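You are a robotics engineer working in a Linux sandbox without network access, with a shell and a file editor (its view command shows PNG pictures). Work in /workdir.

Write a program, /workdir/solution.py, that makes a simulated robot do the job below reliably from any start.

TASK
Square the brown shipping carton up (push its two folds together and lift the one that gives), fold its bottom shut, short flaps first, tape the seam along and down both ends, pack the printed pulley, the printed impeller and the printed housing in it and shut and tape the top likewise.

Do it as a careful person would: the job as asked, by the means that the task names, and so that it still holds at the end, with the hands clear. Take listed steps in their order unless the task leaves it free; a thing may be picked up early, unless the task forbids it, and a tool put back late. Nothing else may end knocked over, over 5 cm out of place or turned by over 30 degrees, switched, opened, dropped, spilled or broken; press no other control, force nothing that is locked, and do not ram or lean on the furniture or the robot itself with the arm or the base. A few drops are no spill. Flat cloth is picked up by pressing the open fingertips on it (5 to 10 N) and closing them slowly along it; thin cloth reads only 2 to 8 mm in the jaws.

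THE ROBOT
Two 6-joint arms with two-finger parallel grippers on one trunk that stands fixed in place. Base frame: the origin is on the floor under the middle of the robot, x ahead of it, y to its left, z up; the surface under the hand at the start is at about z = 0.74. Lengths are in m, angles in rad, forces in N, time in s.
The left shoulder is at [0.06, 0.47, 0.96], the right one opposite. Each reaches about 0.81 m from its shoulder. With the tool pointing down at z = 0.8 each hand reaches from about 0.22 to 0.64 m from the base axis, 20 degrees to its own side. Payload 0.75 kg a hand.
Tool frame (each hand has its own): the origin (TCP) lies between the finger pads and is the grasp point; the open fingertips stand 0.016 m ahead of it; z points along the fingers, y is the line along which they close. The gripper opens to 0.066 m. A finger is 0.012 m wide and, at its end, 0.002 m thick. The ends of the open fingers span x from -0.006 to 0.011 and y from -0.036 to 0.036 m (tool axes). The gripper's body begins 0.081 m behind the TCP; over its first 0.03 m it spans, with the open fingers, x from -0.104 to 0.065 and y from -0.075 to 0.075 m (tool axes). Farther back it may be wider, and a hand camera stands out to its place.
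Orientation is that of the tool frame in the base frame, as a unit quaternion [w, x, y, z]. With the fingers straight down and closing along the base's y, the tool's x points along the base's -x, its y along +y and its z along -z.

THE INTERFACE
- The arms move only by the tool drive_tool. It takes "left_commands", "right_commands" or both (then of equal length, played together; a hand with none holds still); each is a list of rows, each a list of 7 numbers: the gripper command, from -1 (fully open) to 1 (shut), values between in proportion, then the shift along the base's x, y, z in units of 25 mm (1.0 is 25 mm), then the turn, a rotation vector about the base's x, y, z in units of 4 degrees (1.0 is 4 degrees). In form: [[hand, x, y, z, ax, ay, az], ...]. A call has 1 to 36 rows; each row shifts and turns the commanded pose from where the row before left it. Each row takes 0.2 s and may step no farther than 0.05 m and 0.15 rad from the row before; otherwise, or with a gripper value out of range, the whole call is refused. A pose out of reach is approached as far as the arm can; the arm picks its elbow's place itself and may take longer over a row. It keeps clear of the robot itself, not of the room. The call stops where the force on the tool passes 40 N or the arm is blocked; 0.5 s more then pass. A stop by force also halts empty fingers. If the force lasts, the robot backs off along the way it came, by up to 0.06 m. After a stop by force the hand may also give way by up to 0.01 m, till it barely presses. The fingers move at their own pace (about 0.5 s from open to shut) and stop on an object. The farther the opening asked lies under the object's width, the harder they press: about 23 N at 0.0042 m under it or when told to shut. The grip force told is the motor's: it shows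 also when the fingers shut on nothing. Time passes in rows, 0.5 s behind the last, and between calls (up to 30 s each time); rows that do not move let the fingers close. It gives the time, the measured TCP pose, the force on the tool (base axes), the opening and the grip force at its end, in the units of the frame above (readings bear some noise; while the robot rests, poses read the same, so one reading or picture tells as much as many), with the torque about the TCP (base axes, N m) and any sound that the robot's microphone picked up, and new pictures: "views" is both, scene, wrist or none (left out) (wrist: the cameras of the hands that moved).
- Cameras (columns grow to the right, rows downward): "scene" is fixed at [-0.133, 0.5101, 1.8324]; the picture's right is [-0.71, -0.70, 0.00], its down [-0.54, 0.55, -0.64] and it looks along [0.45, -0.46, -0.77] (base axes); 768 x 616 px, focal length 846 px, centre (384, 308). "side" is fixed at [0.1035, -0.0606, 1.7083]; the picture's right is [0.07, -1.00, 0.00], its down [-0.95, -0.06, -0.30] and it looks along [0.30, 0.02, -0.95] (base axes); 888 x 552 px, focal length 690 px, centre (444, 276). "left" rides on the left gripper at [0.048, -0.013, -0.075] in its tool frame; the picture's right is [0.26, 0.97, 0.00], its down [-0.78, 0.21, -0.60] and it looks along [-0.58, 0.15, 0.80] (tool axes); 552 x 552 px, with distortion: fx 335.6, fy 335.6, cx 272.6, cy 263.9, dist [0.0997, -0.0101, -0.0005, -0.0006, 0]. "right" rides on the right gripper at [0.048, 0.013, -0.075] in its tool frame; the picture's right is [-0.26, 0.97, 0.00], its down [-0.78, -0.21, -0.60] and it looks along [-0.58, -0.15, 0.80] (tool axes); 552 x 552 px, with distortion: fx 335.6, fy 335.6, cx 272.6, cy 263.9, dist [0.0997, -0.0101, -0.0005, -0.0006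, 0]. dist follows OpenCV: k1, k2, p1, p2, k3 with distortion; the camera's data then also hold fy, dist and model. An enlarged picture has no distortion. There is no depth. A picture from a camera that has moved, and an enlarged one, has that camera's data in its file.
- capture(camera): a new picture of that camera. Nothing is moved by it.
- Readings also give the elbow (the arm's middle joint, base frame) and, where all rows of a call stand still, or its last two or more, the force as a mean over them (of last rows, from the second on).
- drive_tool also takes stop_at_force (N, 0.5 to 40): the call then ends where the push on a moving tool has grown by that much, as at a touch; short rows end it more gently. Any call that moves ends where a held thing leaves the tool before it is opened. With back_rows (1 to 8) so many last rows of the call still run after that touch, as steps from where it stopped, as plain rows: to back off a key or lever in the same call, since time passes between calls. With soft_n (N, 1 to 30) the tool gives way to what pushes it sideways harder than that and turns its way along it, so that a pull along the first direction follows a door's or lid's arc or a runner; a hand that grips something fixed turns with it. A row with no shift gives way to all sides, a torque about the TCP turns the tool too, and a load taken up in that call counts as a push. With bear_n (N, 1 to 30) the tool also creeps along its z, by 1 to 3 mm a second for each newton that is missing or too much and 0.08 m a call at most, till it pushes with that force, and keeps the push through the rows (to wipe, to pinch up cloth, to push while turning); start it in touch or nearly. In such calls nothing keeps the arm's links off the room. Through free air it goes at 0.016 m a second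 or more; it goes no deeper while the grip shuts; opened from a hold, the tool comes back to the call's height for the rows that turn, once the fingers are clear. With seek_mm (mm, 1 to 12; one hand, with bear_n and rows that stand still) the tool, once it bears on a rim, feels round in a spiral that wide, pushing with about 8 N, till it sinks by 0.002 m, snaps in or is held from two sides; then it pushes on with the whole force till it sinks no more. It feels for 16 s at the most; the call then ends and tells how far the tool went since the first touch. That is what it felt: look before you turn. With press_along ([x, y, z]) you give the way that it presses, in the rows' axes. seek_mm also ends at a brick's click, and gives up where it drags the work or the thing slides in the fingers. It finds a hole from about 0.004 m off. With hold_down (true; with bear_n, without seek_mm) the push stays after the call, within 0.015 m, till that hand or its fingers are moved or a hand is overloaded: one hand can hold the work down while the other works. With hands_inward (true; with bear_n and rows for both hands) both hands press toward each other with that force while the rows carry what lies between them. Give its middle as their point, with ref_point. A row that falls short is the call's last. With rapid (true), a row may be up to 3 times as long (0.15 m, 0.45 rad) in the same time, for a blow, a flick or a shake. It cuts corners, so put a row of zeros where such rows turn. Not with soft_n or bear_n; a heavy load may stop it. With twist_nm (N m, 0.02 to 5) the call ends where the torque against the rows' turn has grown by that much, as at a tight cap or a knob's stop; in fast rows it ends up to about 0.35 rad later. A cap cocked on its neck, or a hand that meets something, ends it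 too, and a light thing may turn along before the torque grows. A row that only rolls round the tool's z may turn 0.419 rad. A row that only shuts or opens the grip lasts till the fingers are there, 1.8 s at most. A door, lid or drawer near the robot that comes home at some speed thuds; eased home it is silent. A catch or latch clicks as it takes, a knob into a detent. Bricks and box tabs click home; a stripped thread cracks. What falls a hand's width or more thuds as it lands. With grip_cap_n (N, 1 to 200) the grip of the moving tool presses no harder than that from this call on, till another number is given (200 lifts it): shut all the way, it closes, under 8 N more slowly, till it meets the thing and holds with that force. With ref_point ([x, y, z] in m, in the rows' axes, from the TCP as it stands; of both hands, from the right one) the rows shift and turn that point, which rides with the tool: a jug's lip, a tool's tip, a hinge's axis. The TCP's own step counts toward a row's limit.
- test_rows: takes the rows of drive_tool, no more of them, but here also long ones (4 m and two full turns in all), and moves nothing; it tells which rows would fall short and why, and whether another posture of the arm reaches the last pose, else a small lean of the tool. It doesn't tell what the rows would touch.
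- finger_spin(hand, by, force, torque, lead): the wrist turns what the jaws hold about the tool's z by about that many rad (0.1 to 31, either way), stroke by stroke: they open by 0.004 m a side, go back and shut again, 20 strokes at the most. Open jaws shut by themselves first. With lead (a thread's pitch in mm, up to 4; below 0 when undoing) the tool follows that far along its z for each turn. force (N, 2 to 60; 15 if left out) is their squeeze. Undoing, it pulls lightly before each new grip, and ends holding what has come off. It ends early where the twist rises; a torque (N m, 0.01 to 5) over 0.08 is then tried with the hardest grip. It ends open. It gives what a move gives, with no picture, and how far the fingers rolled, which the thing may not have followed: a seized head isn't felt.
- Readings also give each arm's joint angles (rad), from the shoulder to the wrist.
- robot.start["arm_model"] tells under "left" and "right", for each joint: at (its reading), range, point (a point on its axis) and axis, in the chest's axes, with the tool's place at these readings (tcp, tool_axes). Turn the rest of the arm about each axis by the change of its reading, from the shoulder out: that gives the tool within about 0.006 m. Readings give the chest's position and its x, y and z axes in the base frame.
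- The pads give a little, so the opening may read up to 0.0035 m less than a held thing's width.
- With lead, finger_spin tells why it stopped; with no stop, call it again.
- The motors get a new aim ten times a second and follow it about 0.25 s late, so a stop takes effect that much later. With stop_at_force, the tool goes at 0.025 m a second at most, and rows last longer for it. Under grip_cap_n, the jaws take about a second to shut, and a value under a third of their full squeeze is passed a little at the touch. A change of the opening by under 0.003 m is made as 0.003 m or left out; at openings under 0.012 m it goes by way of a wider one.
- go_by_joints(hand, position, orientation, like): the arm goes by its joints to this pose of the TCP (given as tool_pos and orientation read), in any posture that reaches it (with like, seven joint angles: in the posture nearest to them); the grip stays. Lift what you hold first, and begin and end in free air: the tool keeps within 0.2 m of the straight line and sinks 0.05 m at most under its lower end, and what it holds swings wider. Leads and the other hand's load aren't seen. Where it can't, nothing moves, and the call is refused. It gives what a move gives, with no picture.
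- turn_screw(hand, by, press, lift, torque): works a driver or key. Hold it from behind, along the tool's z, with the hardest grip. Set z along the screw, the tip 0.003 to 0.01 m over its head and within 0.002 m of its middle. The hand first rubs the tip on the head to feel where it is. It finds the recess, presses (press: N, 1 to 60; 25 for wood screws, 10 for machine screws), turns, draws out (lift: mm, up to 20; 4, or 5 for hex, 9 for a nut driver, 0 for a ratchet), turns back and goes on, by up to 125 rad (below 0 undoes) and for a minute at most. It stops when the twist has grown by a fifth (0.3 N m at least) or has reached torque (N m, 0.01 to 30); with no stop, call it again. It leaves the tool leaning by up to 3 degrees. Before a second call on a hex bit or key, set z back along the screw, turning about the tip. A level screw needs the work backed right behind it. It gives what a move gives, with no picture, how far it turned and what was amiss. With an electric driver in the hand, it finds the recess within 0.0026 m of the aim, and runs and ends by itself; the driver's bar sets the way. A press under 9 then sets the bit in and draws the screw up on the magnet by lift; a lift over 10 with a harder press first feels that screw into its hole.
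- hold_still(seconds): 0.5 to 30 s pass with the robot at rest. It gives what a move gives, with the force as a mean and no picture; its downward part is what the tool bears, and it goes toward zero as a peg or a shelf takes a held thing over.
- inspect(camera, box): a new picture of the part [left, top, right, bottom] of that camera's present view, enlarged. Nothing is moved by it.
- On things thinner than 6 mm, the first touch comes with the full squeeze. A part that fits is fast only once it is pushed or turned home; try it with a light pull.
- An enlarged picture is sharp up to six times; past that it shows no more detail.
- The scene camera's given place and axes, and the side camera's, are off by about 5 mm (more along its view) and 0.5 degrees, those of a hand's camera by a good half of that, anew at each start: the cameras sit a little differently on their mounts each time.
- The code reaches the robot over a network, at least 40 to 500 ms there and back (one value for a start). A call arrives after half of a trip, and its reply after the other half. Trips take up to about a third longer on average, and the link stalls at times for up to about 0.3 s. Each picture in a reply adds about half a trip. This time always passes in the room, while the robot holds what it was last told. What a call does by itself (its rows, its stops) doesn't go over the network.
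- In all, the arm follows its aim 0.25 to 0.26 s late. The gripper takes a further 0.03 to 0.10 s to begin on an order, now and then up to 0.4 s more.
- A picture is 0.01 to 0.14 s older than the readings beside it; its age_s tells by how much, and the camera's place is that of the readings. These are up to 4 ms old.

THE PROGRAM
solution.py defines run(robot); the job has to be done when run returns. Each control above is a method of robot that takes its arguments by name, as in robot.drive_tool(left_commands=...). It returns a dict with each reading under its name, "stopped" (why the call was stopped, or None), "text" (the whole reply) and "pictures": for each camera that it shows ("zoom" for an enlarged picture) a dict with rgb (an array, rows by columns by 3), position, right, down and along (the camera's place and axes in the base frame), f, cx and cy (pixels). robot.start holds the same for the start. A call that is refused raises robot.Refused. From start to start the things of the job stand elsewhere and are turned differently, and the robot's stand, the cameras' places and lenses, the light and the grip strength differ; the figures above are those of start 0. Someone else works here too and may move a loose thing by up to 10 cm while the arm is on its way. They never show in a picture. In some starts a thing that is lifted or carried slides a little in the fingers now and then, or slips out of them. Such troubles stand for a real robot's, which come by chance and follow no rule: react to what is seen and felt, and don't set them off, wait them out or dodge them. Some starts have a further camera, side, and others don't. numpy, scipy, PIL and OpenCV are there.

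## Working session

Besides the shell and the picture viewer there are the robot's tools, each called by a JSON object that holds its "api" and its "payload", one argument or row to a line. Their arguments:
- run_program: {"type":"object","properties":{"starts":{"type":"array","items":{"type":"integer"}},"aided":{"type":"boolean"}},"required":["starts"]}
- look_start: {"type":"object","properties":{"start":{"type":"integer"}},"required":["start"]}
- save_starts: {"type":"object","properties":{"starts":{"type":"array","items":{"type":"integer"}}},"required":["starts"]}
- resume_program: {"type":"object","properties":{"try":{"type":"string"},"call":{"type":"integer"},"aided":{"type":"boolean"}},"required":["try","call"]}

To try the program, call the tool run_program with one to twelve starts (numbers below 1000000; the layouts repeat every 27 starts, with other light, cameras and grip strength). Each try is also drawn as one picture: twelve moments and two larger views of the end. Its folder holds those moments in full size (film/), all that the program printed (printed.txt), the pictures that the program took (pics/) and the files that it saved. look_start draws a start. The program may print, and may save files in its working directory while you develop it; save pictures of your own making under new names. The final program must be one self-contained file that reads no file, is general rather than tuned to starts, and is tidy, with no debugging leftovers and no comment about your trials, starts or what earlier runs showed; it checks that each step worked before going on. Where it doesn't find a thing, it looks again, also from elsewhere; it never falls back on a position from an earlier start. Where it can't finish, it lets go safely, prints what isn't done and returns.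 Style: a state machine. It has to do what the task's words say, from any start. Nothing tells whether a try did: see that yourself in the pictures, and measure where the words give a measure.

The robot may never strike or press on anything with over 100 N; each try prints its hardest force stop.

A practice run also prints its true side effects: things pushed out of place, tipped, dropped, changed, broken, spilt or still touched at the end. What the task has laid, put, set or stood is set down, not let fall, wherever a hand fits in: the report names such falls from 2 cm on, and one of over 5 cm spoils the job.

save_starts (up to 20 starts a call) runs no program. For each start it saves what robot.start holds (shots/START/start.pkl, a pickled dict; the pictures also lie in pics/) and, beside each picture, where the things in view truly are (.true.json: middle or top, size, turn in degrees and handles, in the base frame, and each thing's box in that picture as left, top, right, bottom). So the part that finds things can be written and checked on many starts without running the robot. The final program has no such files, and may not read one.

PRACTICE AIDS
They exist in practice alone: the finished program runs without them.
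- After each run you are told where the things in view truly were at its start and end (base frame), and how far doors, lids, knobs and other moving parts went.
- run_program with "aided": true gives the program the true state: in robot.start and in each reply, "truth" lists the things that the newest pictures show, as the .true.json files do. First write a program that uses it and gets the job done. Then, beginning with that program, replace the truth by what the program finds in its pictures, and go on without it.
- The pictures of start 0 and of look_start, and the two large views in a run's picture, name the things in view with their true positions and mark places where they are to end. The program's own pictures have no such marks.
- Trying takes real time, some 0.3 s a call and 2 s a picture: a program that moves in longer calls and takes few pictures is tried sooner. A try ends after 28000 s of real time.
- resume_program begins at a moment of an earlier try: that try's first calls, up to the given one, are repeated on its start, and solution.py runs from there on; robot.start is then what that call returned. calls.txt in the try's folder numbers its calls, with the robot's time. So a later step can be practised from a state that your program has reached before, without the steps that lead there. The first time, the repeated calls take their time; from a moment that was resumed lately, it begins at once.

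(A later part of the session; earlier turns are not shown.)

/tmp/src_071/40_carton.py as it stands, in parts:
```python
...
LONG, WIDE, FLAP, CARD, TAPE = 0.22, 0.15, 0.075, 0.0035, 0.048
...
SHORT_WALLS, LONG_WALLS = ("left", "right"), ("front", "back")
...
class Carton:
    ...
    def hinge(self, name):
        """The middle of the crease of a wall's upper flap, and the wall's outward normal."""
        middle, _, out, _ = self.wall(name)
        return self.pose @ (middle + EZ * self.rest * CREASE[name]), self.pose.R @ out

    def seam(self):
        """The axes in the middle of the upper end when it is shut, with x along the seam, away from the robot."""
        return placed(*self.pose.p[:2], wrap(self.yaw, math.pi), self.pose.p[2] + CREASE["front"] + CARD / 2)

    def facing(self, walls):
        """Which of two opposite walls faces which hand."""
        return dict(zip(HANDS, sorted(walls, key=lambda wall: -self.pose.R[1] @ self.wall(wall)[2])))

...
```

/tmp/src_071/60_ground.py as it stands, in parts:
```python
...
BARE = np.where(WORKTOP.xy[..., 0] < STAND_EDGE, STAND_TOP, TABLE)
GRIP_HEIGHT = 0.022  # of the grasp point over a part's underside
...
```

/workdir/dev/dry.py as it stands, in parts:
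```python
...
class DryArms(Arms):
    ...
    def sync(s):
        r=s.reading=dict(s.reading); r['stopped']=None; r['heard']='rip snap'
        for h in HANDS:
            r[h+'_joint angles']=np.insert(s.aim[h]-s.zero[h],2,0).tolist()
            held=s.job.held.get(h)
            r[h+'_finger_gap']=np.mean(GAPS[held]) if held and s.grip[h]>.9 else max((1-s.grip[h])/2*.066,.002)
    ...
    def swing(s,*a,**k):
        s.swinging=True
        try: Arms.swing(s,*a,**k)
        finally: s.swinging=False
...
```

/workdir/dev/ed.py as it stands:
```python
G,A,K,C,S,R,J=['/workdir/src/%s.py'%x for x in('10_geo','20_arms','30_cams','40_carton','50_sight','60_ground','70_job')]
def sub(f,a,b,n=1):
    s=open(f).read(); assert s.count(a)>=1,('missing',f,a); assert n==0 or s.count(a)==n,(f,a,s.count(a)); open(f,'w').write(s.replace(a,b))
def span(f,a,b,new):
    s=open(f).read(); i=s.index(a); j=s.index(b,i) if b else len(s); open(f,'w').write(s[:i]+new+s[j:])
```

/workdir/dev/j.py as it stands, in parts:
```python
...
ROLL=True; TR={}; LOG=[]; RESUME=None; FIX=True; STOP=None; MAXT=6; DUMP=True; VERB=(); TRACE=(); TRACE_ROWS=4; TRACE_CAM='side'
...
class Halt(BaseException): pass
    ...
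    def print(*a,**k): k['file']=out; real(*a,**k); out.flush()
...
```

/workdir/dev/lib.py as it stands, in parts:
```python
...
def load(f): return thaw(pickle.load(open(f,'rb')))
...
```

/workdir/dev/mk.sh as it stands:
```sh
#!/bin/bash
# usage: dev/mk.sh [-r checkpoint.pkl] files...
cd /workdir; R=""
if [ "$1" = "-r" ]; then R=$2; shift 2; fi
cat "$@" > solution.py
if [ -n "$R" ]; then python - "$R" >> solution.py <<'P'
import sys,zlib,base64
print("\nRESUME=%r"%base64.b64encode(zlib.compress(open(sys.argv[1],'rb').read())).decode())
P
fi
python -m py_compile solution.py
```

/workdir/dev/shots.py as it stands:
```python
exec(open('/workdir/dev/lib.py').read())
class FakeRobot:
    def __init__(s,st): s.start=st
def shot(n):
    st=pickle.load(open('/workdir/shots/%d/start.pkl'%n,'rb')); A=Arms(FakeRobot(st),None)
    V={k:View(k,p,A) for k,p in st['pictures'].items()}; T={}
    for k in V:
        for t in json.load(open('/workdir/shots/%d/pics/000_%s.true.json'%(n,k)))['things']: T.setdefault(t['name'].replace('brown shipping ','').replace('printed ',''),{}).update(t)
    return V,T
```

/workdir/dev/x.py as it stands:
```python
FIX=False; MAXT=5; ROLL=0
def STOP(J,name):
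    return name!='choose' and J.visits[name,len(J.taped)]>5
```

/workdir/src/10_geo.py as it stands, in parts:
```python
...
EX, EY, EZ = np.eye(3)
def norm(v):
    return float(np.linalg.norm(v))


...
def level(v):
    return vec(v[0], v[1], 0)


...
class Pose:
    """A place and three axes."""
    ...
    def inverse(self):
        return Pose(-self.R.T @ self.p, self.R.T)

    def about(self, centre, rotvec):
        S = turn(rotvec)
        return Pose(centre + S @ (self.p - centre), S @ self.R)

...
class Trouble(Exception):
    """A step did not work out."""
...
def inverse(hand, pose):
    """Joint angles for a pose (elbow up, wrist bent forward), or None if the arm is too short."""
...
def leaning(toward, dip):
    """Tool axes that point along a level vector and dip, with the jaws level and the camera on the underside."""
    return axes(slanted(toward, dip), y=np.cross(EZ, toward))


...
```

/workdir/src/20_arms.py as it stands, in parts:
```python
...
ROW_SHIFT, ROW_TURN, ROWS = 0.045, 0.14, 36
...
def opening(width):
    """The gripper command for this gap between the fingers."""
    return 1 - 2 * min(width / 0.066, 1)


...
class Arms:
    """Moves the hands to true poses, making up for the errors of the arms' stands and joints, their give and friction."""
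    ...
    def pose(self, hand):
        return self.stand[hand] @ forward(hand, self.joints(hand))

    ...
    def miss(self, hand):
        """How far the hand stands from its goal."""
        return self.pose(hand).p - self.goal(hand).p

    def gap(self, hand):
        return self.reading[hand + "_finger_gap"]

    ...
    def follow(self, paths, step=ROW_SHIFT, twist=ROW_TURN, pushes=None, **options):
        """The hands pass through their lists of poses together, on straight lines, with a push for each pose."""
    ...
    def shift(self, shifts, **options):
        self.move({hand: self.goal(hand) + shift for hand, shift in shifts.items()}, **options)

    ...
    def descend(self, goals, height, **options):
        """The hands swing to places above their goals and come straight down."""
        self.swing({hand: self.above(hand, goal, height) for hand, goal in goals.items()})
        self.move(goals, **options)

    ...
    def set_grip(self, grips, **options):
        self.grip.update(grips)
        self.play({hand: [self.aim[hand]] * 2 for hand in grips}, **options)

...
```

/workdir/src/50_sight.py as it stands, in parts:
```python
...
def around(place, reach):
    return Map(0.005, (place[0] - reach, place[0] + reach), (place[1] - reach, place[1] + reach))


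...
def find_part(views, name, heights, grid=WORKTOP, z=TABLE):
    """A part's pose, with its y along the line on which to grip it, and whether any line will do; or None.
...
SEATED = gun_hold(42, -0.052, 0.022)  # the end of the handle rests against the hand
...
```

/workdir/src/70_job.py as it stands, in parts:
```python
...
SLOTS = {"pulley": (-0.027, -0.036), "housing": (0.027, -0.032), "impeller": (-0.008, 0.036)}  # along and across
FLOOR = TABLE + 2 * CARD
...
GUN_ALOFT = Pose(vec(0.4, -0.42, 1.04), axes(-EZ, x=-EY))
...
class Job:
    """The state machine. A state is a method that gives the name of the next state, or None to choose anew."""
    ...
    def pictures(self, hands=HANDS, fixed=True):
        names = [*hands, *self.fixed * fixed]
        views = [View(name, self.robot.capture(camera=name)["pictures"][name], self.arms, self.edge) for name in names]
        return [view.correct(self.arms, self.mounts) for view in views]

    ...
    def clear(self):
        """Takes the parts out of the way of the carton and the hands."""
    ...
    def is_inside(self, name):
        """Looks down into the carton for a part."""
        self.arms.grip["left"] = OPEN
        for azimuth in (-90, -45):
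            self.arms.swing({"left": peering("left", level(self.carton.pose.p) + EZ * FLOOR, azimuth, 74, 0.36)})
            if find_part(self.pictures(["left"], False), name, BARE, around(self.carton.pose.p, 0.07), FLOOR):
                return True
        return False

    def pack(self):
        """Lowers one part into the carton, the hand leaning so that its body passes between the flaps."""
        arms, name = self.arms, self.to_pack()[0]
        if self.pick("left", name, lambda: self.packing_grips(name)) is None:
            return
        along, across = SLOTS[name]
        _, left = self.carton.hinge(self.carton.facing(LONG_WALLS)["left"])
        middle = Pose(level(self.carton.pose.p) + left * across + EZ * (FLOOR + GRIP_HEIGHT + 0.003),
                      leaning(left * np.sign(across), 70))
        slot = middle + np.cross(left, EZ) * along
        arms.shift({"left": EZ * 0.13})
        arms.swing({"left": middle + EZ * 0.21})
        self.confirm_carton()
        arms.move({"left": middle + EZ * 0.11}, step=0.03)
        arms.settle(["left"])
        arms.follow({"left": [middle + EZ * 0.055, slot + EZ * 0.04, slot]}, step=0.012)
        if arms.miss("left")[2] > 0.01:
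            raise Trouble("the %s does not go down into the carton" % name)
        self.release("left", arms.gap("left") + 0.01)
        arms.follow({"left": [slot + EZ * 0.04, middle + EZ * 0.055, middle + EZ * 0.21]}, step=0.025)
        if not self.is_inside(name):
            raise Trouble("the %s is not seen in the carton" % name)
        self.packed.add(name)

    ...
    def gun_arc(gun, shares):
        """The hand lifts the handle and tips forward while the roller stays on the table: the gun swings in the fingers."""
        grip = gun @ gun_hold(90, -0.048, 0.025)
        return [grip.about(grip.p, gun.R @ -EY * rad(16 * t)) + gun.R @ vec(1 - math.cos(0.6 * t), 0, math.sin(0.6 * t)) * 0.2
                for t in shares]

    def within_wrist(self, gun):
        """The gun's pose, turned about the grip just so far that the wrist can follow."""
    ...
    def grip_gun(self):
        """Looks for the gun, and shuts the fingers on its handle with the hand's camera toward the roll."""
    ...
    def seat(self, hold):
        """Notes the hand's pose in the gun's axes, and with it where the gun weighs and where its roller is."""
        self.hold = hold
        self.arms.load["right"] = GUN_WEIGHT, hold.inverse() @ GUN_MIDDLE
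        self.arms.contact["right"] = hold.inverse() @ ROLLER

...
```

```bash
cd /workdir; sed -i "s/r\['heard'\]='rip snap'/r['heard']='snap' if s.job.state=='cut' else 'rip'/" dev/dry.py; cat > dev/x_drop.py <<'E'
FIX=False; MAXT=20; ROLL=0
DROPS=[(0,0),(-1.2,0),(-.6,.05)]
def tg(J,tag):
    n=J.robot.n+1; J.robot.capture(camera='scene'); J.robot.capture(camera='side'); t=TR.get('blue tape gun'); print('   ',tag,'#%d'%n,t and t['call']>=n and {k:t[k] for k in('centre','yaw','tilt','foot_top_z','handles')},J.arms.pose('right').p,'g%.1f'%(J.arms.gap('right')*1e3))
def finish(self):
    if not DROPS: return 'done'
    yaw,dz=DROPS.pop(0); self.visits.clear()
    arms=self.arms; gun=self.grip_gun(); self.seat(SEATED)
    arms.follow({"right": self.gun_arc(gun, np.linspace(0.2, 1, 5))}, step=0.016, grip_cap_n=11)
    arms.shift({"right": EZ * 0.05}, step=0.02, rest=3, grip_cap_n=200)
    arms.swing({'right':GUN_ALOFT.about(GUN_ALOFT.p,-EZ*yaw)-EZ*dz}); arms.set_grip({'right':opening(.03)}); raise Trouble('dev drop')
Job.finish=finish
def lay_gun(self,f=Job.lay_gun): tg(self,'hanging'); return f(self)
Job.lay_gun=lay_gun
def lower_gun(self,path,f=Job.lower_gun,**k):
    if self.state=='lay_gun':
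        tg(self,'tipped'); self.arms.load['right']=1.5,np.zeros(3)
        for a,b in((0,2),(2,5),(5,8)): self.arms.follow({'right':path[a:b]},step=.012,**k); tg(self,'arc %d'%b); print('      miss',self.arms.miss('right'),self.arms.reading['right_ft_force'])
        path=path[8:]
    return f(self,path,**k)
Job.lower_gun=lower_gun
E
dev/mk.sh -r runs/071_start212/ck_596_return_gun.pkl src/*.py dev/j.py dev/x_drop.py
```

```text
(no output)
```

{"api": "resume_program", "payload": {
  "try": "071_start212",
  "call": 596,
  "aided": true
}}

```text
start 212: the program ran to its end; ended at 1245 s after 271 calls; force stops 0; side effects: none; picture: runs/072_start212/film.png
truly, at the start (base frame, m): brown shipping carton middle [0.456, -0.159, 0.742], turned -72.0 degrees; printed pulley middle [0.395, 0.019, 0.755], turned -102.0 degrees; brown shipping carton inside top [0.413, -0.173, 0.818], turned -72.0 degrees; printed impeller middle [0.367, 0.132, 0.754], turned 78.0 degrees; printed housing middle [0.486, 0.064, 0.757], turned 175.0 degrees; brown shipping carton left bottom flap middle [0.364, -0.152, 0.748], turned to 0.0 degrees (shut 90.0, open 0.0); brown shipping carton front bottom flap middle [0.371, -0.186, 0.742], turned to 0.0 degrees (shut 90.0, open 0.0); brown shipping carton left wall middle [0.445, -0.126, 0.748], turned to 2.0 degrees (shut 90.0, open 0.0); brown shipping carton back bottom flap middle [0.417, -0.329, 0.751], turned to 0.0 degrees (shut 90.0, open 0.0); brown shipping carton back wall middle [0.501, -0.302, 0.751], turned to 178.0 degrees (shut 90.0, open 0.0); brown shipping carton left top flap middle [0.526, -0.1, 0.748], turned to 0.0 degrees (shut 90.0, open 0.0); brown shipping carton right bottom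 flap middle [0.431, -0.361, 0.744], turned to -0.0 degrees (shut 90.0, open 0.0); brown shipping carton front top flap middle [0.54, -0.132, 0.742], turned to 0.0 degrees (shut 90.0, open 0.0); brown shipping carton right wall middle [0.512, -0.336, 0.744], turned to 2.0 degrees (shut 90.0, open 0.0); brown shipping carton back top flap middle [0.586, -0.275, 0.751], turned to 0.0 degrees (shut 90.0, open 0.0)
truly, at the end (base frame, m): brown shipping carton middle [0.389, 0.034, 0.793], turned 1.0 degrees; brown shipping carton left top flap middle [0.32, -0.042, 0.839], turned to 90.0 degrees (shut 90.0, open 0.0); brown shipping carton back top flap middle [0.397, -0.081, 0.843], turned to 90.1 degrees (shut 90.0, open 0.0); brown shipping carton front top flap middle [0.389, -0.004, 0.843], turned to 90.3 degrees (shut 90.0, open 0.0); brown shipping carton left wall middle [0.281, -0.044, 0.793], turned to 87.4 degrees (shut 90.0, open 0.0); brown shipping carton right top flap middle [0.467, -0.043, 0.839], turned to 90.0 degrees (shut 90.0, open 0.0); brown shipping carton back wall middle [0.398, -0.119, 0.792], turned to 92.6 degrees (shut 90.0, open 0.0); red scrap tray middle [0.49, 0.33, 0.754], turned -90.0 degrees; brown shipping carton left bottom flap middle [0.32, -0.042, 0.746], turned to 89.7 degrees (shut 90.0, open 0.0); brown shipping carton back bottom flap middle [0.397, -0.081, 0.742], turned to 89.8 degrees (shut 90.0, open 0.0); brown shipping carton front bottom flap middle [0.389, -0.004, 0.742], turned to 90.0 degrees (shut 90.0, open 0.0); thumb nut middle [0.424, 0.537, 0.834], turned -90.0 degrees; brown shipping carton right wall middle [0.505, -0.04, 0.793], turned to 87.4 degrees (shut 90.0, open 0.0); extruder cover middle [0.44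, 0.58, 0.831], turned -90.0 degrees; idler lever middle [0.422, 0.578, 0.811], turned -90.0 degrees
truly, parts that move: brown shipping carton left bottom flap turns from 90 (shut) to 0 (open) degrees: 0 at the start, 0 to 171.5 on the way, 89.7 at the end; brown shipping carton front bottom flap turns from 90 (shut) to 0 (open) degrees: 0 at the start, 0 to 90.4 on the way, 90 at the end; brown shipping carton left wall turns from 90 (shut) to 0 (open) degrees: 2 at the start, 2 to 135 on the way, 87.4 at the end; brown shipping carton back bottom flap turns from 90 (shut) to 0 (open) degrees: 0 at the start, -0.5 to 90.3 on the way, 89.8 at the end; brown shipping carton back wall turns from 90 (shut) to 0 (open) degrees: 178 at the start, 45 to 178 on the way, 92.6 at the end; brown shipping carton left top flap turns from 90 (shut) to 0 (open) degrees: 0 at the start, 0 to 169.8 on the way, 90 at the end; brown shipping carton right bottom flap turns from 90 (shut) to 0 (open) degrees: -0 at the start, -0 to 169.8 on the way, 89.7 at the end; brown shipping carton front top flap turns from 90 (shut) to 0 (open) degrees: 0 at the start, -91 to 90.4 on the way, 90.3 at the end
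END finish #867 t=1244 troubles 1
```

```bash
cd /workdir; sed 's/array//g' runs/072_start212/log.txt | cut -c1-230
```

```text
>return_gun #596 t=876
return_gun: stopped in row 11 (right hand): the held thing left the tool; the commanded pose is now the measured one
>seek #608 t=892
    gun #612 (([ 528., -581.]), -151.1) | true ([0.535, -0.582, 0.767], -153.0, 176)
>fetch_gun #612 t=894
    gun #616 (([ 528., -581.]), -151.2) | true ([0.535, -0.582, 0.767], -153.0, 176)
>lay_gun #625 t=921
    hanging #626 {'centre': [0.42, -0.52, 0.919], 'yaw': 45.0, 'tilt': 89, 'foot_top_z': [0.765, 1.073], 'handles': [[0.428, -0.536, 1.012]]} [ 0.42  -0.537  1.058] g21.8
    tipped #630 {'centre': [0.526, -0.515, 0.891], 'yaw': 12.0, 'tilt': 67, 'foot_top_z': [0.738, 1.045], 'handles': [[0.493, -0.539, 0.977]]} [ 0.466 -0.543  1.019] g21.8
    arc 2 #633 {'centre': [0.517, -0.525, 0.877], 'yaw': 5.0, 'tilt': 58, 'foot_top_z': [0.729, 1.026], 'handles': [[0.471, -0.546, 0.958]]} [ 0.438 -0.549  0.997] g22.2
      miss [0.002 0.001 0.   ] [9.1, -2.6, -0.2]
    arc 5 #636 {'centre': [0.465, -0.534, 0.856], 'yaw': 6.0, 'tilt': 42, 'foot_top_z': [0.729, 0.983], 'handles': [[0.398, -0.558, 0.919]]} [ 0.36  -0.562  0.951] g22.6
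      miss [0.    0.002 0.   ] [7.1, -2.7, -2.1]
    arc 8 #639 {'centre': [0.44, -0.542, 0.82], 'yaw': 7.0, 'tilt': 23, 'foot_top_z': [0.728, 0.911], 'handles': [[0.357, -0.569, 0.857]]} [ 0.318 -0.574  0.88 ] g22.6
      miss [ 0.    -0.002 -0.002] [-0.2, -2.9, 3.0]
    gun #647 (([ 444., -535.]), 9.3) | true ([0.449, -0.536, 0.769], 9.0, 0)
    find #652 TOP(388,-42) y-179 sq88 f[90, 90, 90, 90] | true TOP(393,-42) y-179 sq87 f[90, 90, 90, 90] d81 MISSEEN
>finish #652 t=945
    gun #656 (([ 445., -535.]), 9.3) | true ([0.449, -0.536, 0.769], 9.0, 0)
finish: dev drop
>seek #680 t=990
    gun #684 (([ 354., -335.]), -89.0) | true ([0.358, -0.335, 0.769], -89.0, 0)
>fetch_gun #684 t=993
    gun #688 (([ 353., -336.]), -90.0) | true ([0.358, -0.335, 0.769], -89.0, 0)
>lay_gun #697 t=1018
    hanging #698 {'centre': [0.44, -0.342, 0.917], 'yaw': 95.0, 'tilt': 96, 'foot_top_z': [0.761, 1.074], 'handles': [[0.424, -0.352, 1.01]]} [ 0.418 -0.35   1.059] g21.8
    tipped #702 {'centre': [0.527, -0.517, 0.889], 'yaw': 11.0, 'tilt': 69, 'foot_top_z': [0.735, 1.044], 'handles': [[0.498, -0.541, 0.977]]} [ 0.467 -0.546  1.02 ] g21.8
    arc 2 #705 {'centre': [0.519, -0.525, 0.877], 'yaw': 3.0, 'tilt': 59, 'foot_top_z': [0.728, 1.027], 'handles': [[0.473, -0.545, 0.958]]} [ 0.436 -0.549  0.996] g22.6
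      miss [ 0.     0.001 -0.   ] [8.2, -0.4, -0.9]
    arc 5 #708 {'centre': [0.469, -0.533, 0.857], 'yaw': 5.0, 'tilt': 42, 'foot_top_z': [0.728, 0.985], 'handles': [[0.402, -0.557, 0.92]]} [ 0.36  -0.561  0.951] g22.6
      miss [0.001 0.003 0.   ] [7.7, -3.5, -2.6]
    arc 8 #711 {'centre': [0.442, -0.542, 0.821], 'yaw': 6.0, 'tilt': 25, 'foot_top_z': [0.725, 0.917], 'handles': [[0.36, -0.568, 0.861]]} [ 0.317 -0.574  0.881] g23.0
      miss [-0.001 -0.002 -0.001] [-1.2, -2.0, 3.7]
    gun #719 (([ 447., -535.]), 9.3) | true ([0.452, -0.537, 0.769], 9.0, 0)
    find #724 TOP(388,-42) y-179 sq88 f[90, 90, 90, 90] | true TOP(393,-42) y-179 sq87 f[90, 90, 90, 90] d81 MISSEEN
>finish #724 t=1044
    gun #728 (([ 448., -535.]), 8.1) | true ([0.452, -0.537, 0.769], 9.0, 0)
finish: dev drop
>seek #753 t=1090
    gun #757 (([ 415., -277.]), -31.1) | true ([0.419, -0.274, 0.767], -32.0, 176)
>fetch_gun #757 t=1094
    gun #761 (([ 414., -278.]), -32.3) | true ([0.419, -0.274, 0.767], -32.0, 176)
>lay_gun #769 t=1122
    hanging #770 {'centre': [0.417, -0.365, 0.934], 'yaw': -44.0, 'tilt': 90, 'foot_top_z': [0.78, 1.088], 'handles': [[0.427, -0.35, 1.027]]} [ 0.421 -0.35   1.061] g21.8
    tipped #774 {'centre': [0.528, -0.517, 0.907], 'yaw': 11.0, 'tilt': 62, 'foot_top_z': [0.757, 1.057], 'handles': [[0.488, -0.542, 0.99]]} [ 0.465 -0.545  1.019] g21.8
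    arc 2 #777 {'centre': [0.498, -0.536, 0.881], 'yaw': -6.0, 'tilt': 66, 'foot_top_z': [0.723, 1.038], 'handles': [[0.461, -0.549, 0.967]]} [ 0.439 -0.55   0.998] g23.0
      miss [0.003 0.001 0.002] [8.4, -1.7, 0.9]
    arc 5 #780 {'centre': [0.45, -0.544, 0.858], 'yaw': 1.0, 'tilt': 45, 'foot_top_z': [0.723, 0.994], 'handles': [[0.386, -0.562, 0.926]]} [ 0.36  -0.563  0.951] g23.4
      miss [0.    0.001 0.001] [6.8, -3.1, -1.5]
    arc 8 #783 {'centre': [0.427, -0.548, 0.821], 'yaw': 5.0, 'tilt': 26, 'foot_top_z': [0.724, 0.918], 'handles': [[0.344, -0.572, 0.862]]} [ 0.317 -0.574  0.881] g23.4
      miss [-0.001 -0.002 -0.001] [-1.3, -3.4, 2.8]
    gun #791 (([ 432., -536.]), 10.4) | true ([0.437, -0.537, 0.769], 10.0, 0)
    find #796 TOP(388,-42) y-179 sq88 f[90, 90, 90, 90] | true TOP(393,-42) y-179 sq87 f[90, 90, 90, 90] d81 MISSEEN
>finish #796 t=1149
    gun #800 (([ 433., -536.]), 10.4) | true ([0.437, -0.537, 0.769], 10.0, 0)
finish: dev drop
>seek #824 t=1192
    gun #828 (([ 383., -297.]), -72.7) | true ([0.387, -0.297, 0.769], -72.0, 0)
>fetch_gun #828 t=1196
    gun #832 (([ 383., -297.]), -72.7) | true ([0.387, -0.297, 0.769], -72.0, 0)
>lay_gun #840 t=1218
    hanging #841 {'centre': [0.44, -0.337, 0.918], 'yaw': 113.0, 'tilt': 95, 'foot_top_z': [0.761, 1.074], 'handles': [[0.426, -0.35, 1.011]]} [ 0.421 -0.349  1.059] g21.8
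    tipped #845 {'centre': [0.524, -0.519, 0.889], 'yaw': 10.0, 'tilt': 70, 'foot_top_z': [0.735, 1.044], 'handles': [[0.495, -0.542, 0.977]]} [ 0.466 -0.546  1.021] g21.8
    arc 2 #848 {'centre': [0.519, -0.526, 0.877], 'yaw': 3.0, 'tilt': 59, 'foot_top_z': [0.728, 1.027], 'handles': [[0.473, -0.546, 0.958]]} [ 0.437 -0.549  0.997] g22.6
      miss [0.001 0.001 0.001] [9.0, -2.0, -1.7]
    arc 5 #851 {'centre': [0.467, -0.535, 0.857], 'yaw': 5.0, 'tilt': 42, 'foot_top_z': [0.728, 0.985], 'handles': [[0.401, -0.558, 0.92]]} [ 0.36  -0.562  0.952] g22.6
      miss [0.    0.002 0.002] [8.1, -3.5, -2.1]
    arc 8 #854 {'centre': [0.442, -0.543, 0.82], 'yaw': 6.0, 'tilt': 24, 'foot_top_z': [0.727, 0.913], 'handles': [[0.359, -0.57, 0.859]]} [ 0.316 -0.574  0.879] g23.0
      miss [-0.002 -0.002 -0.003] [-0.1, -1.0, 3.1]
    gun #862 (([ 450., -537.]), 8.1) | true ([0.455, -0.538, 0.769], 9.0, 0)
    find #867 TOP(388,-42) y-179 sq88 f[90, 90, 90, 90] | true TOP(393,-42) y-179 sq87 f[90, 90, 90, 90] d81 MISSEEN
>finish #867 t=1244
END #867 t=1244 cpu=122 mem=216
```

```bash
cd /workdir; cat > dev/x_slip.py <<'E'
FIX=False; MAXT=1; ROLL=0
def tg(J,tag):
    n=J.robot.n+1; J.robot.capture(camera='side'); t=TR.get('blue tape gun'); P=J.arms.pose('right')
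    if t and t['call']>=n: print('   ',tag,'#%d t=%.1f'%(n,J.arms.reading['clock']),'handle',(P.inverse()@np.array(t['handles'][0])*1e3).round(),'centre',(P.inverse()@np.array(t['centre'])*1e3).round(),t['tilt'],P.p,'g%.1f'%(J.arms.gap('right')*1e3),J.arms.reading['right_finger_force'])
def return_gun(self):
    global ROWS
    arms, path = self.arms, self.gun_arc(self.within_wrist(self.home), np.linspace(0.96, 0, 6))
    def play(tracks,push=None,rest=0,**k):
        T=tracks['right']
        for i in range(0,len(T),4): Arms.play(arms,{'right':T[i:i+4]}); tg(self,'')
    arms.play=play
    tg(self,'start'); self.robot.capture(camera='right')
    arms.swing({"right": GUN_ALOFT}); self.robot.capture(camera='right')
    arms.descend({"right": path[0] + EZ * 0.015}, 0.075, step=0.02)
    raise Halt()
Job.return_gun=return_gun
Job.back_off=lambda s:(_ for _ in ()).throw(Halt())
E
dev/mk.sh -r runs/071_start212/ck_596_return_gun.pkl src/*.py dev/j.py dev/x_slip.py
```

```text
(no output)
```

{"api": "resume_program", "payload": {
  "try": "071_start212",
  "call": 596,
  "aided": true
}}

```text
start 212: the program ran to its end; ended at 897 s after 29 calls; force stops 0; side effects: order gun is still touched; picture: runs/073_start212/film.png
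truly, at the start (base frame, m): brown shipping carton middle [0.456, -0.159, 0.742], turned -72.0 degrees; printed pulley middle [0.395, 0.019, 0.755], turned -102.0 degrees; brown shipping carton inside top [0.413, -0.173, 0.818], turned -72.0 degrees; printed impeller middle [0.367, 0.132, 0.754], turned 78.0 degrees; printed housing middle [0.486, 0.064, 0.757], turned 175.0 degrees; brown shipping carton left bottom flap middle [0.364, -0.152, 0.748], turned to 0.0 degrees (shut 90.0, open 0.0); brown shipping carton front bottom flap middle [0.371, -0.186, 0.742], turned to 0.0 degrees (shut 90.0, open 0.0); brown shipping carton left wall middle [0.445, -0.126, 0.748], turned to 2.0 degrees (shut 90.0, open 0.0); brown shipping carton back bottom flap middle [0.417, -0.329, 0.751], turned to 0.0 degrees (shut 90.0, open 0.0); brown shipping carton back wall middle [0.501, -0.302, 0.751], turned to 178.0 degrees (shut 90.0, open 0.0); brown shipping carton left top flap middle [0.526, -0.1, 0.748], turned to 0.0 degrees (shut 90.0, open 0.0); brown shipping carton right bottom flap middle [0.431, -0.361, 0.744], turned to -0.0 degrees (shut 90.0, open 0.0); brown shipping carton front top flap middle [0.54, -0.132, 0.742], turned to 0.0 degrees (shut 90.0, open 0.0); brown shipping carton right wall middle [0.512, -0.336, 0.744], turned to 2.0 degrees (shut 90.0, open 0.0); brown shipping carton back top flap middle [0.586, -0.275, 0.751], turned to 0.0 degrees (shut 90.0, open 0.0)
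truly, at the end (base frame, m): brown shipping carton middle [0.389, 0.034, 0.793], turned 1.0 degrees; blue tape gun middle [0.482, -0.525, 0.862], turned 6.0 degrees; brown shipping carton front top flap middle [0.389, -0.004, 0.843], turned to 90.3 degrees (shut 90.0, open 0.0); brown shipping carton left top flap middle [0.32, -0.042, 0.839], turned to 90.0 degrees (shut 90.0, open 0.0); red scrap tray middle [0.49, 0.33, 0.754], turned -90.0 degrees; brown shipping carton right top flap middle [0.467, -0.043, 0.839], turned to 90.0 degrees (shut 90.0, open 0.0); brown shipping carton back top flap middle [0.397, -0.081, 0.843], turned to 90.1 degrees (shut 90.0, open 0.0); brown shipping carton left wall middle [0.281, -0.044, 0.793], turned to 87.4 degrees (shut 90.0, open 0.0); thumb nut middle [0.424, 0.537, 0.834], turned -90.0 degrees; brown shipping carton front bottom flap middle [0.389, -0.004, 0.742], turned to 90.0 degrees (shut 90.0, open 0.0); brown shipping carton right wall middle [0.505, -0.04, 0.793], turned to 87.4 degrees (shut 90.0, open 0.0); extruder cover middle [0.44, 0.58, 0.831], turned -90.0 degrees; brown shipping carton back wall middle [0.398, -0.119, 0.792], turned to 92.6 degrees (shut 90.0, open 0.0); idler lever middle [0.422, 0.578, 0.811], turned -90.0 degrees
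truly, parts that move: brown shipping carton left bottom flap turns from 90 (shut) to 0 (open) degrees: 0 at the start, 0 to 0 on the way, 0 at the end; brown shipping carton front bottom flap turns from 90 (shut) to 0 (open) degrees: 0 at the start, 0 to 90 on the way, 90 at the end; brown shipping carton left wall turns from 90 (shut) to 0 (open) degrees: 2 at the start, 2 to 87.4 on the way, 87.4 at the end; brown shipping carton back bottom flap turns from 90 (shut) to 0 (open) degrees: 0 at the start, 0 to 89.8 on the way, 89.8 at the end; brown shipping carton back wall turns from 90 (shut) to 0 (open) degrees: 178 at the start, 92.6 to 178 on the way, 92.6 at the end; brown shipping carton left top flap turns from 90 (shut) to 0 (open) degrees: 0 at the start, 0 to 90 on the way, 90 at the end; brown shipping carton right bottom flap turns from 90 (shut) to 0 (open) degrees: -0 at the start, -0 to -0 on the way, -0 at the end; brown shipping carton front top flap turns from 90 (shut) to 0 (open) degrees: 0 at the start, 0 to 90.3 on the way, 90.3 at the end
END return_gun #625 t=897 troubles 0
```

```bash
cd /workdir; sed 's/array//g' runs/073_start212/log.txt | cut -c1-200
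```

```text
>return_gun #596 t=876
    start #597 t=876.4 handle [-12.  -9. -30.] centre [ 50. -14.  42.] 86 [ 0.223 -0.184  1.079] g23.0 33.1
     #600 t=878.4 handle [-13. -10. -30.] centre [ 49. -16.  41.] 63 [ 0.333 -0.26   1.056] g23.0 33.1
     #602 t=880.0 handle [-14. -11. -32.] centre [ 48. -18.  40.] 48 [ 0.399 -0.387  1.039] g23.0 33.0
     #604 t=881.0 handle [-14. -10. -33.] centre [ 47. -17.  39.] 49 [ 0.406 -0.421  1.038] g23.0 32.8
     #607 t=882.8 handle [-17.  -9. -33.] centre [ 45. -17.  39.] 51 [ 0.41  -0.433  1.025] g22.6 32.6
     #609 t=884.5 handle [-19.  -6. -32.] centre [ 42. -16.  39.] 52 [ 0.414 -0.448  1.015] g22.6 33.6
     #611 t=886.1 handle [-20.  -4. -32.] centre [ 42. -12.  40.] 53 [ 0.419 -0.462  1.005] g22.6 33.4
     #613 t=887.7 handle [-19.  -1. -32.] centre [ 43. -10.  40.] 52 [ 0.424 -0.478  0.997] g22.6 33.0
     #615 t=889.3 handle [-17.   1. -32.] centre [45. -8. 40.] 49 [ 0.424 -0.493  0.985] g22.6 33.2
     #617 t=891.0 handle [-14.   2. -31.] centre [48. -8. 40.] 44 [ 0.427 -0.51   0.978] g22.6 32.5
     #619 t=892.6 handle [-11.   1. -31.] centre [51. -9. 40.] 39 [ 0.427 -0.526  0.968] g22.2 33.1
     #621 t=894.2 handle [ -9.  -2. -31.] centre [ 53. -11.  40.] 35 [ 0.427 -0.546  0.96 ] g22.2 33.4
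     #623 t=895.2 handle [-10.  -2. -32.] centre [ 52. -12.  41.] 34 [ 0.427 -0.55   0.958] g22.2 33.0
     #625 t=896.8 handle [ -9.  -2. -31.] centre [ 53. -13.  40.] 34 [ 0.424 -0.549  0.887] g22.2 33.0
HALT
END #625 t=897 cpu=77 mem=117
```

```bash
cd /workdir; export OMP_NUM_THREADS=1; cat > /tmp/e1.py <<'E'
exec(open('/workdir/dev/ed.py').read())
sub(J,'''            if find_part(self.pictures(["left"], False), name, BARE, around(self.carton.pose.p, 0.07), FLOOR):
                return True
        return False
''','''            found = find_part(self.pictures(["left"], False), name, BARE, around(self.carton.pose.p, 0.09), FLOOR)
            if found:
                self.parts[name] = found
                return True
        return False

    def slot(self, name):
        """The hand's poses over the middle of a lane in the carton, and at a free place in that lane."""
        def place(along, across):
            return level(self.carton.pose.p) + np.cross(left, EZ) * along + left * across

        def room(slot):
            return min([0.048] + [norm(level(self.parts[other][0].p) - place(*slot)) for other in self.packed])

        _, left = self.carton.hinge(self.carton.facing(LONG_WALLS)["left"])
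        along, across = slot = max([SLOTS[name], *itertools.product((-0.027, 0.027, 0), (-0.034, 0.034))], key=room)
        height = FLOOR + GRIP_HEIGHT + (0.003 if room(slot) > 0.043 else 0.033)  # with no room it goes on top
        return (Pose(place(ahead, across) + EZ * height, leaning(left * np.sign(across), 70)) for ahead in (0, along))
''')
span(J,'        along, across = SLOTS[name]\n','        arms.shift({"left": EZ * 0.13})','        middle, slot = self.slot(name)\n')
E
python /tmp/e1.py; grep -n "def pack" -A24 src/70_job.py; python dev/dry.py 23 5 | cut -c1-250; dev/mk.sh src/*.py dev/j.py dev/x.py
```

```text
281:    def packing_grips(self, name):
282-        return grips(self.arms, "left", *self.parts[name], [70])
283-
284-    def seek_part(self, name):
285-        """Looks for a part that is not where it was: in the carton, then all over the table."""
286-        if self.to_pack() and self.is_inside(name):
287-            return self.packed.add(name)
288-        self.withdraw()
289-        for choice in range(2):
290-            found = self.spot(self.sweep(choice=choice), name)
291-            if found:
292-                self.parts[name] = found
293-                return None
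294-        raise Trouble("the %s is not seen" % name)
295-
296-    def pick(self, hand, name, choices):
297-        """Takes a part by the best of the grips that choices() gives. Gives the part's pose in the hand, or None."""
298-        arms = self.arms
299-        arms.grip[hand] = OPEN
300-        for _ in range(4):
301-            grip = roomiest(arms, hand, choices(), self.heights(name))
302-            if grip is None:
303-                return None
304-            self.alone(hand, grip + EZ * 0.09)
305-            arms.move({hand: grip + EZ * 0.05})
--
407:    def pack(self):
408-        """Lowers one part into the carton, the hand leaning so that its body passes between the flaps."""
409-        arms, name = self.arms, self.to_pack()[0]
410-        if self.pick("left", name, lambda: self.packing_grips(name)) is None:
411-            return
412-        middle, slot = self.slot(name)
413-        arms.shift({"left": EZ * 0.13})
414-        arms.swing({"left": middle + EZ * 0.21})
415-        self.confirm_carton()
416-        arms.move({"left": middle + EZ * 0.11}, step=0.03)
417-        arms.settle(["left"])
418-        arms.follow({"left": [middle + EZ * 0.055, slot + EZ * 0.04, slot]}, step=0.012)
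419-        if arms.miss("left")[2] > 0.01:
420-            raise Trouble("the %s does not go down into the carton" % name)
421-        self.release("left", arms.gap("left") + 0.01)
422-        arms.follow({"left": [slot + EZ * 0.04, middle + EZ * 0.055, middle + EZ * 0.21]}, step=0.025)
423-        if not self.is_inside(name):
424-            raise Trouble("the %s is not seen in the carton" % name)
425-        self.packed.add(name)
426-
427-    # ---- erecting the carton
428-
429-    def flat_place(self):
430-        """Where the flat carton's middle has to lie for the right hand to find room beside the tape gun."""
431-        gun = max(solid[:, 1].max() for solid in solids_of(GUN, self.gun))
-- 23 The carton is packed and taped shut.
extra lean {-20: 5, -14: 5, -8: 5, -2: 5, -16: 5, -22: 5, -28: 5, -35: 5, -41: 5} t=892 mid 0.395 shelf 0.34 edge 0.19 depth 0.60 clear lay lay .. pack pack pack ..
   tape_seam2 {'q5': 0.259}
-- 5 The carton is packed and taped shut.
extra lean {-20: 5, -14: 5, -8: 5, -2: 5, -16: 5, -22: 5, -28: 5, -35: 5, -41: 5} t=873 mid 0.395 shelf 0.34 edge 0.19 depth 0.64 clear lay .. pack pack pack ..
   tape_seam2 {'q5': 0.259}
```

```bash
cd /workdir; export OMP_NUM_THREADS=1; cat > /tmp/e1.py <<'E'
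exec(open('/workdir/dev/ed.py').read())
sub(J,'''            if found:
                self.parts[name] = found
                return True
''','''            if found and (np.abs(self.carton.seam().inverse() @ found[0].p)[:2] < (LONG / 2, WIDE / 2)).all():
                self.parts[name] = found
                return True
''')
E
python /tmp/e1.py; grep -n "def seam" -A5 src/40_carton.py; dev/mk.sh src/*.py dev/j.py dev/x.py
```

```text
59:    def seam(self):
60-        """The axes in the middle of the upper end when it is shut, with x along the seam, away from the robot."""
61-        return placed(*self.pose.p[:2], wrap(self.yaw, math.pi), self.pose.p[2] + CREASE["front"] + CARD / 2)
62-
63-    def facing(self, walls):
64-        """Which of two opposite walls faces which hand."""
```

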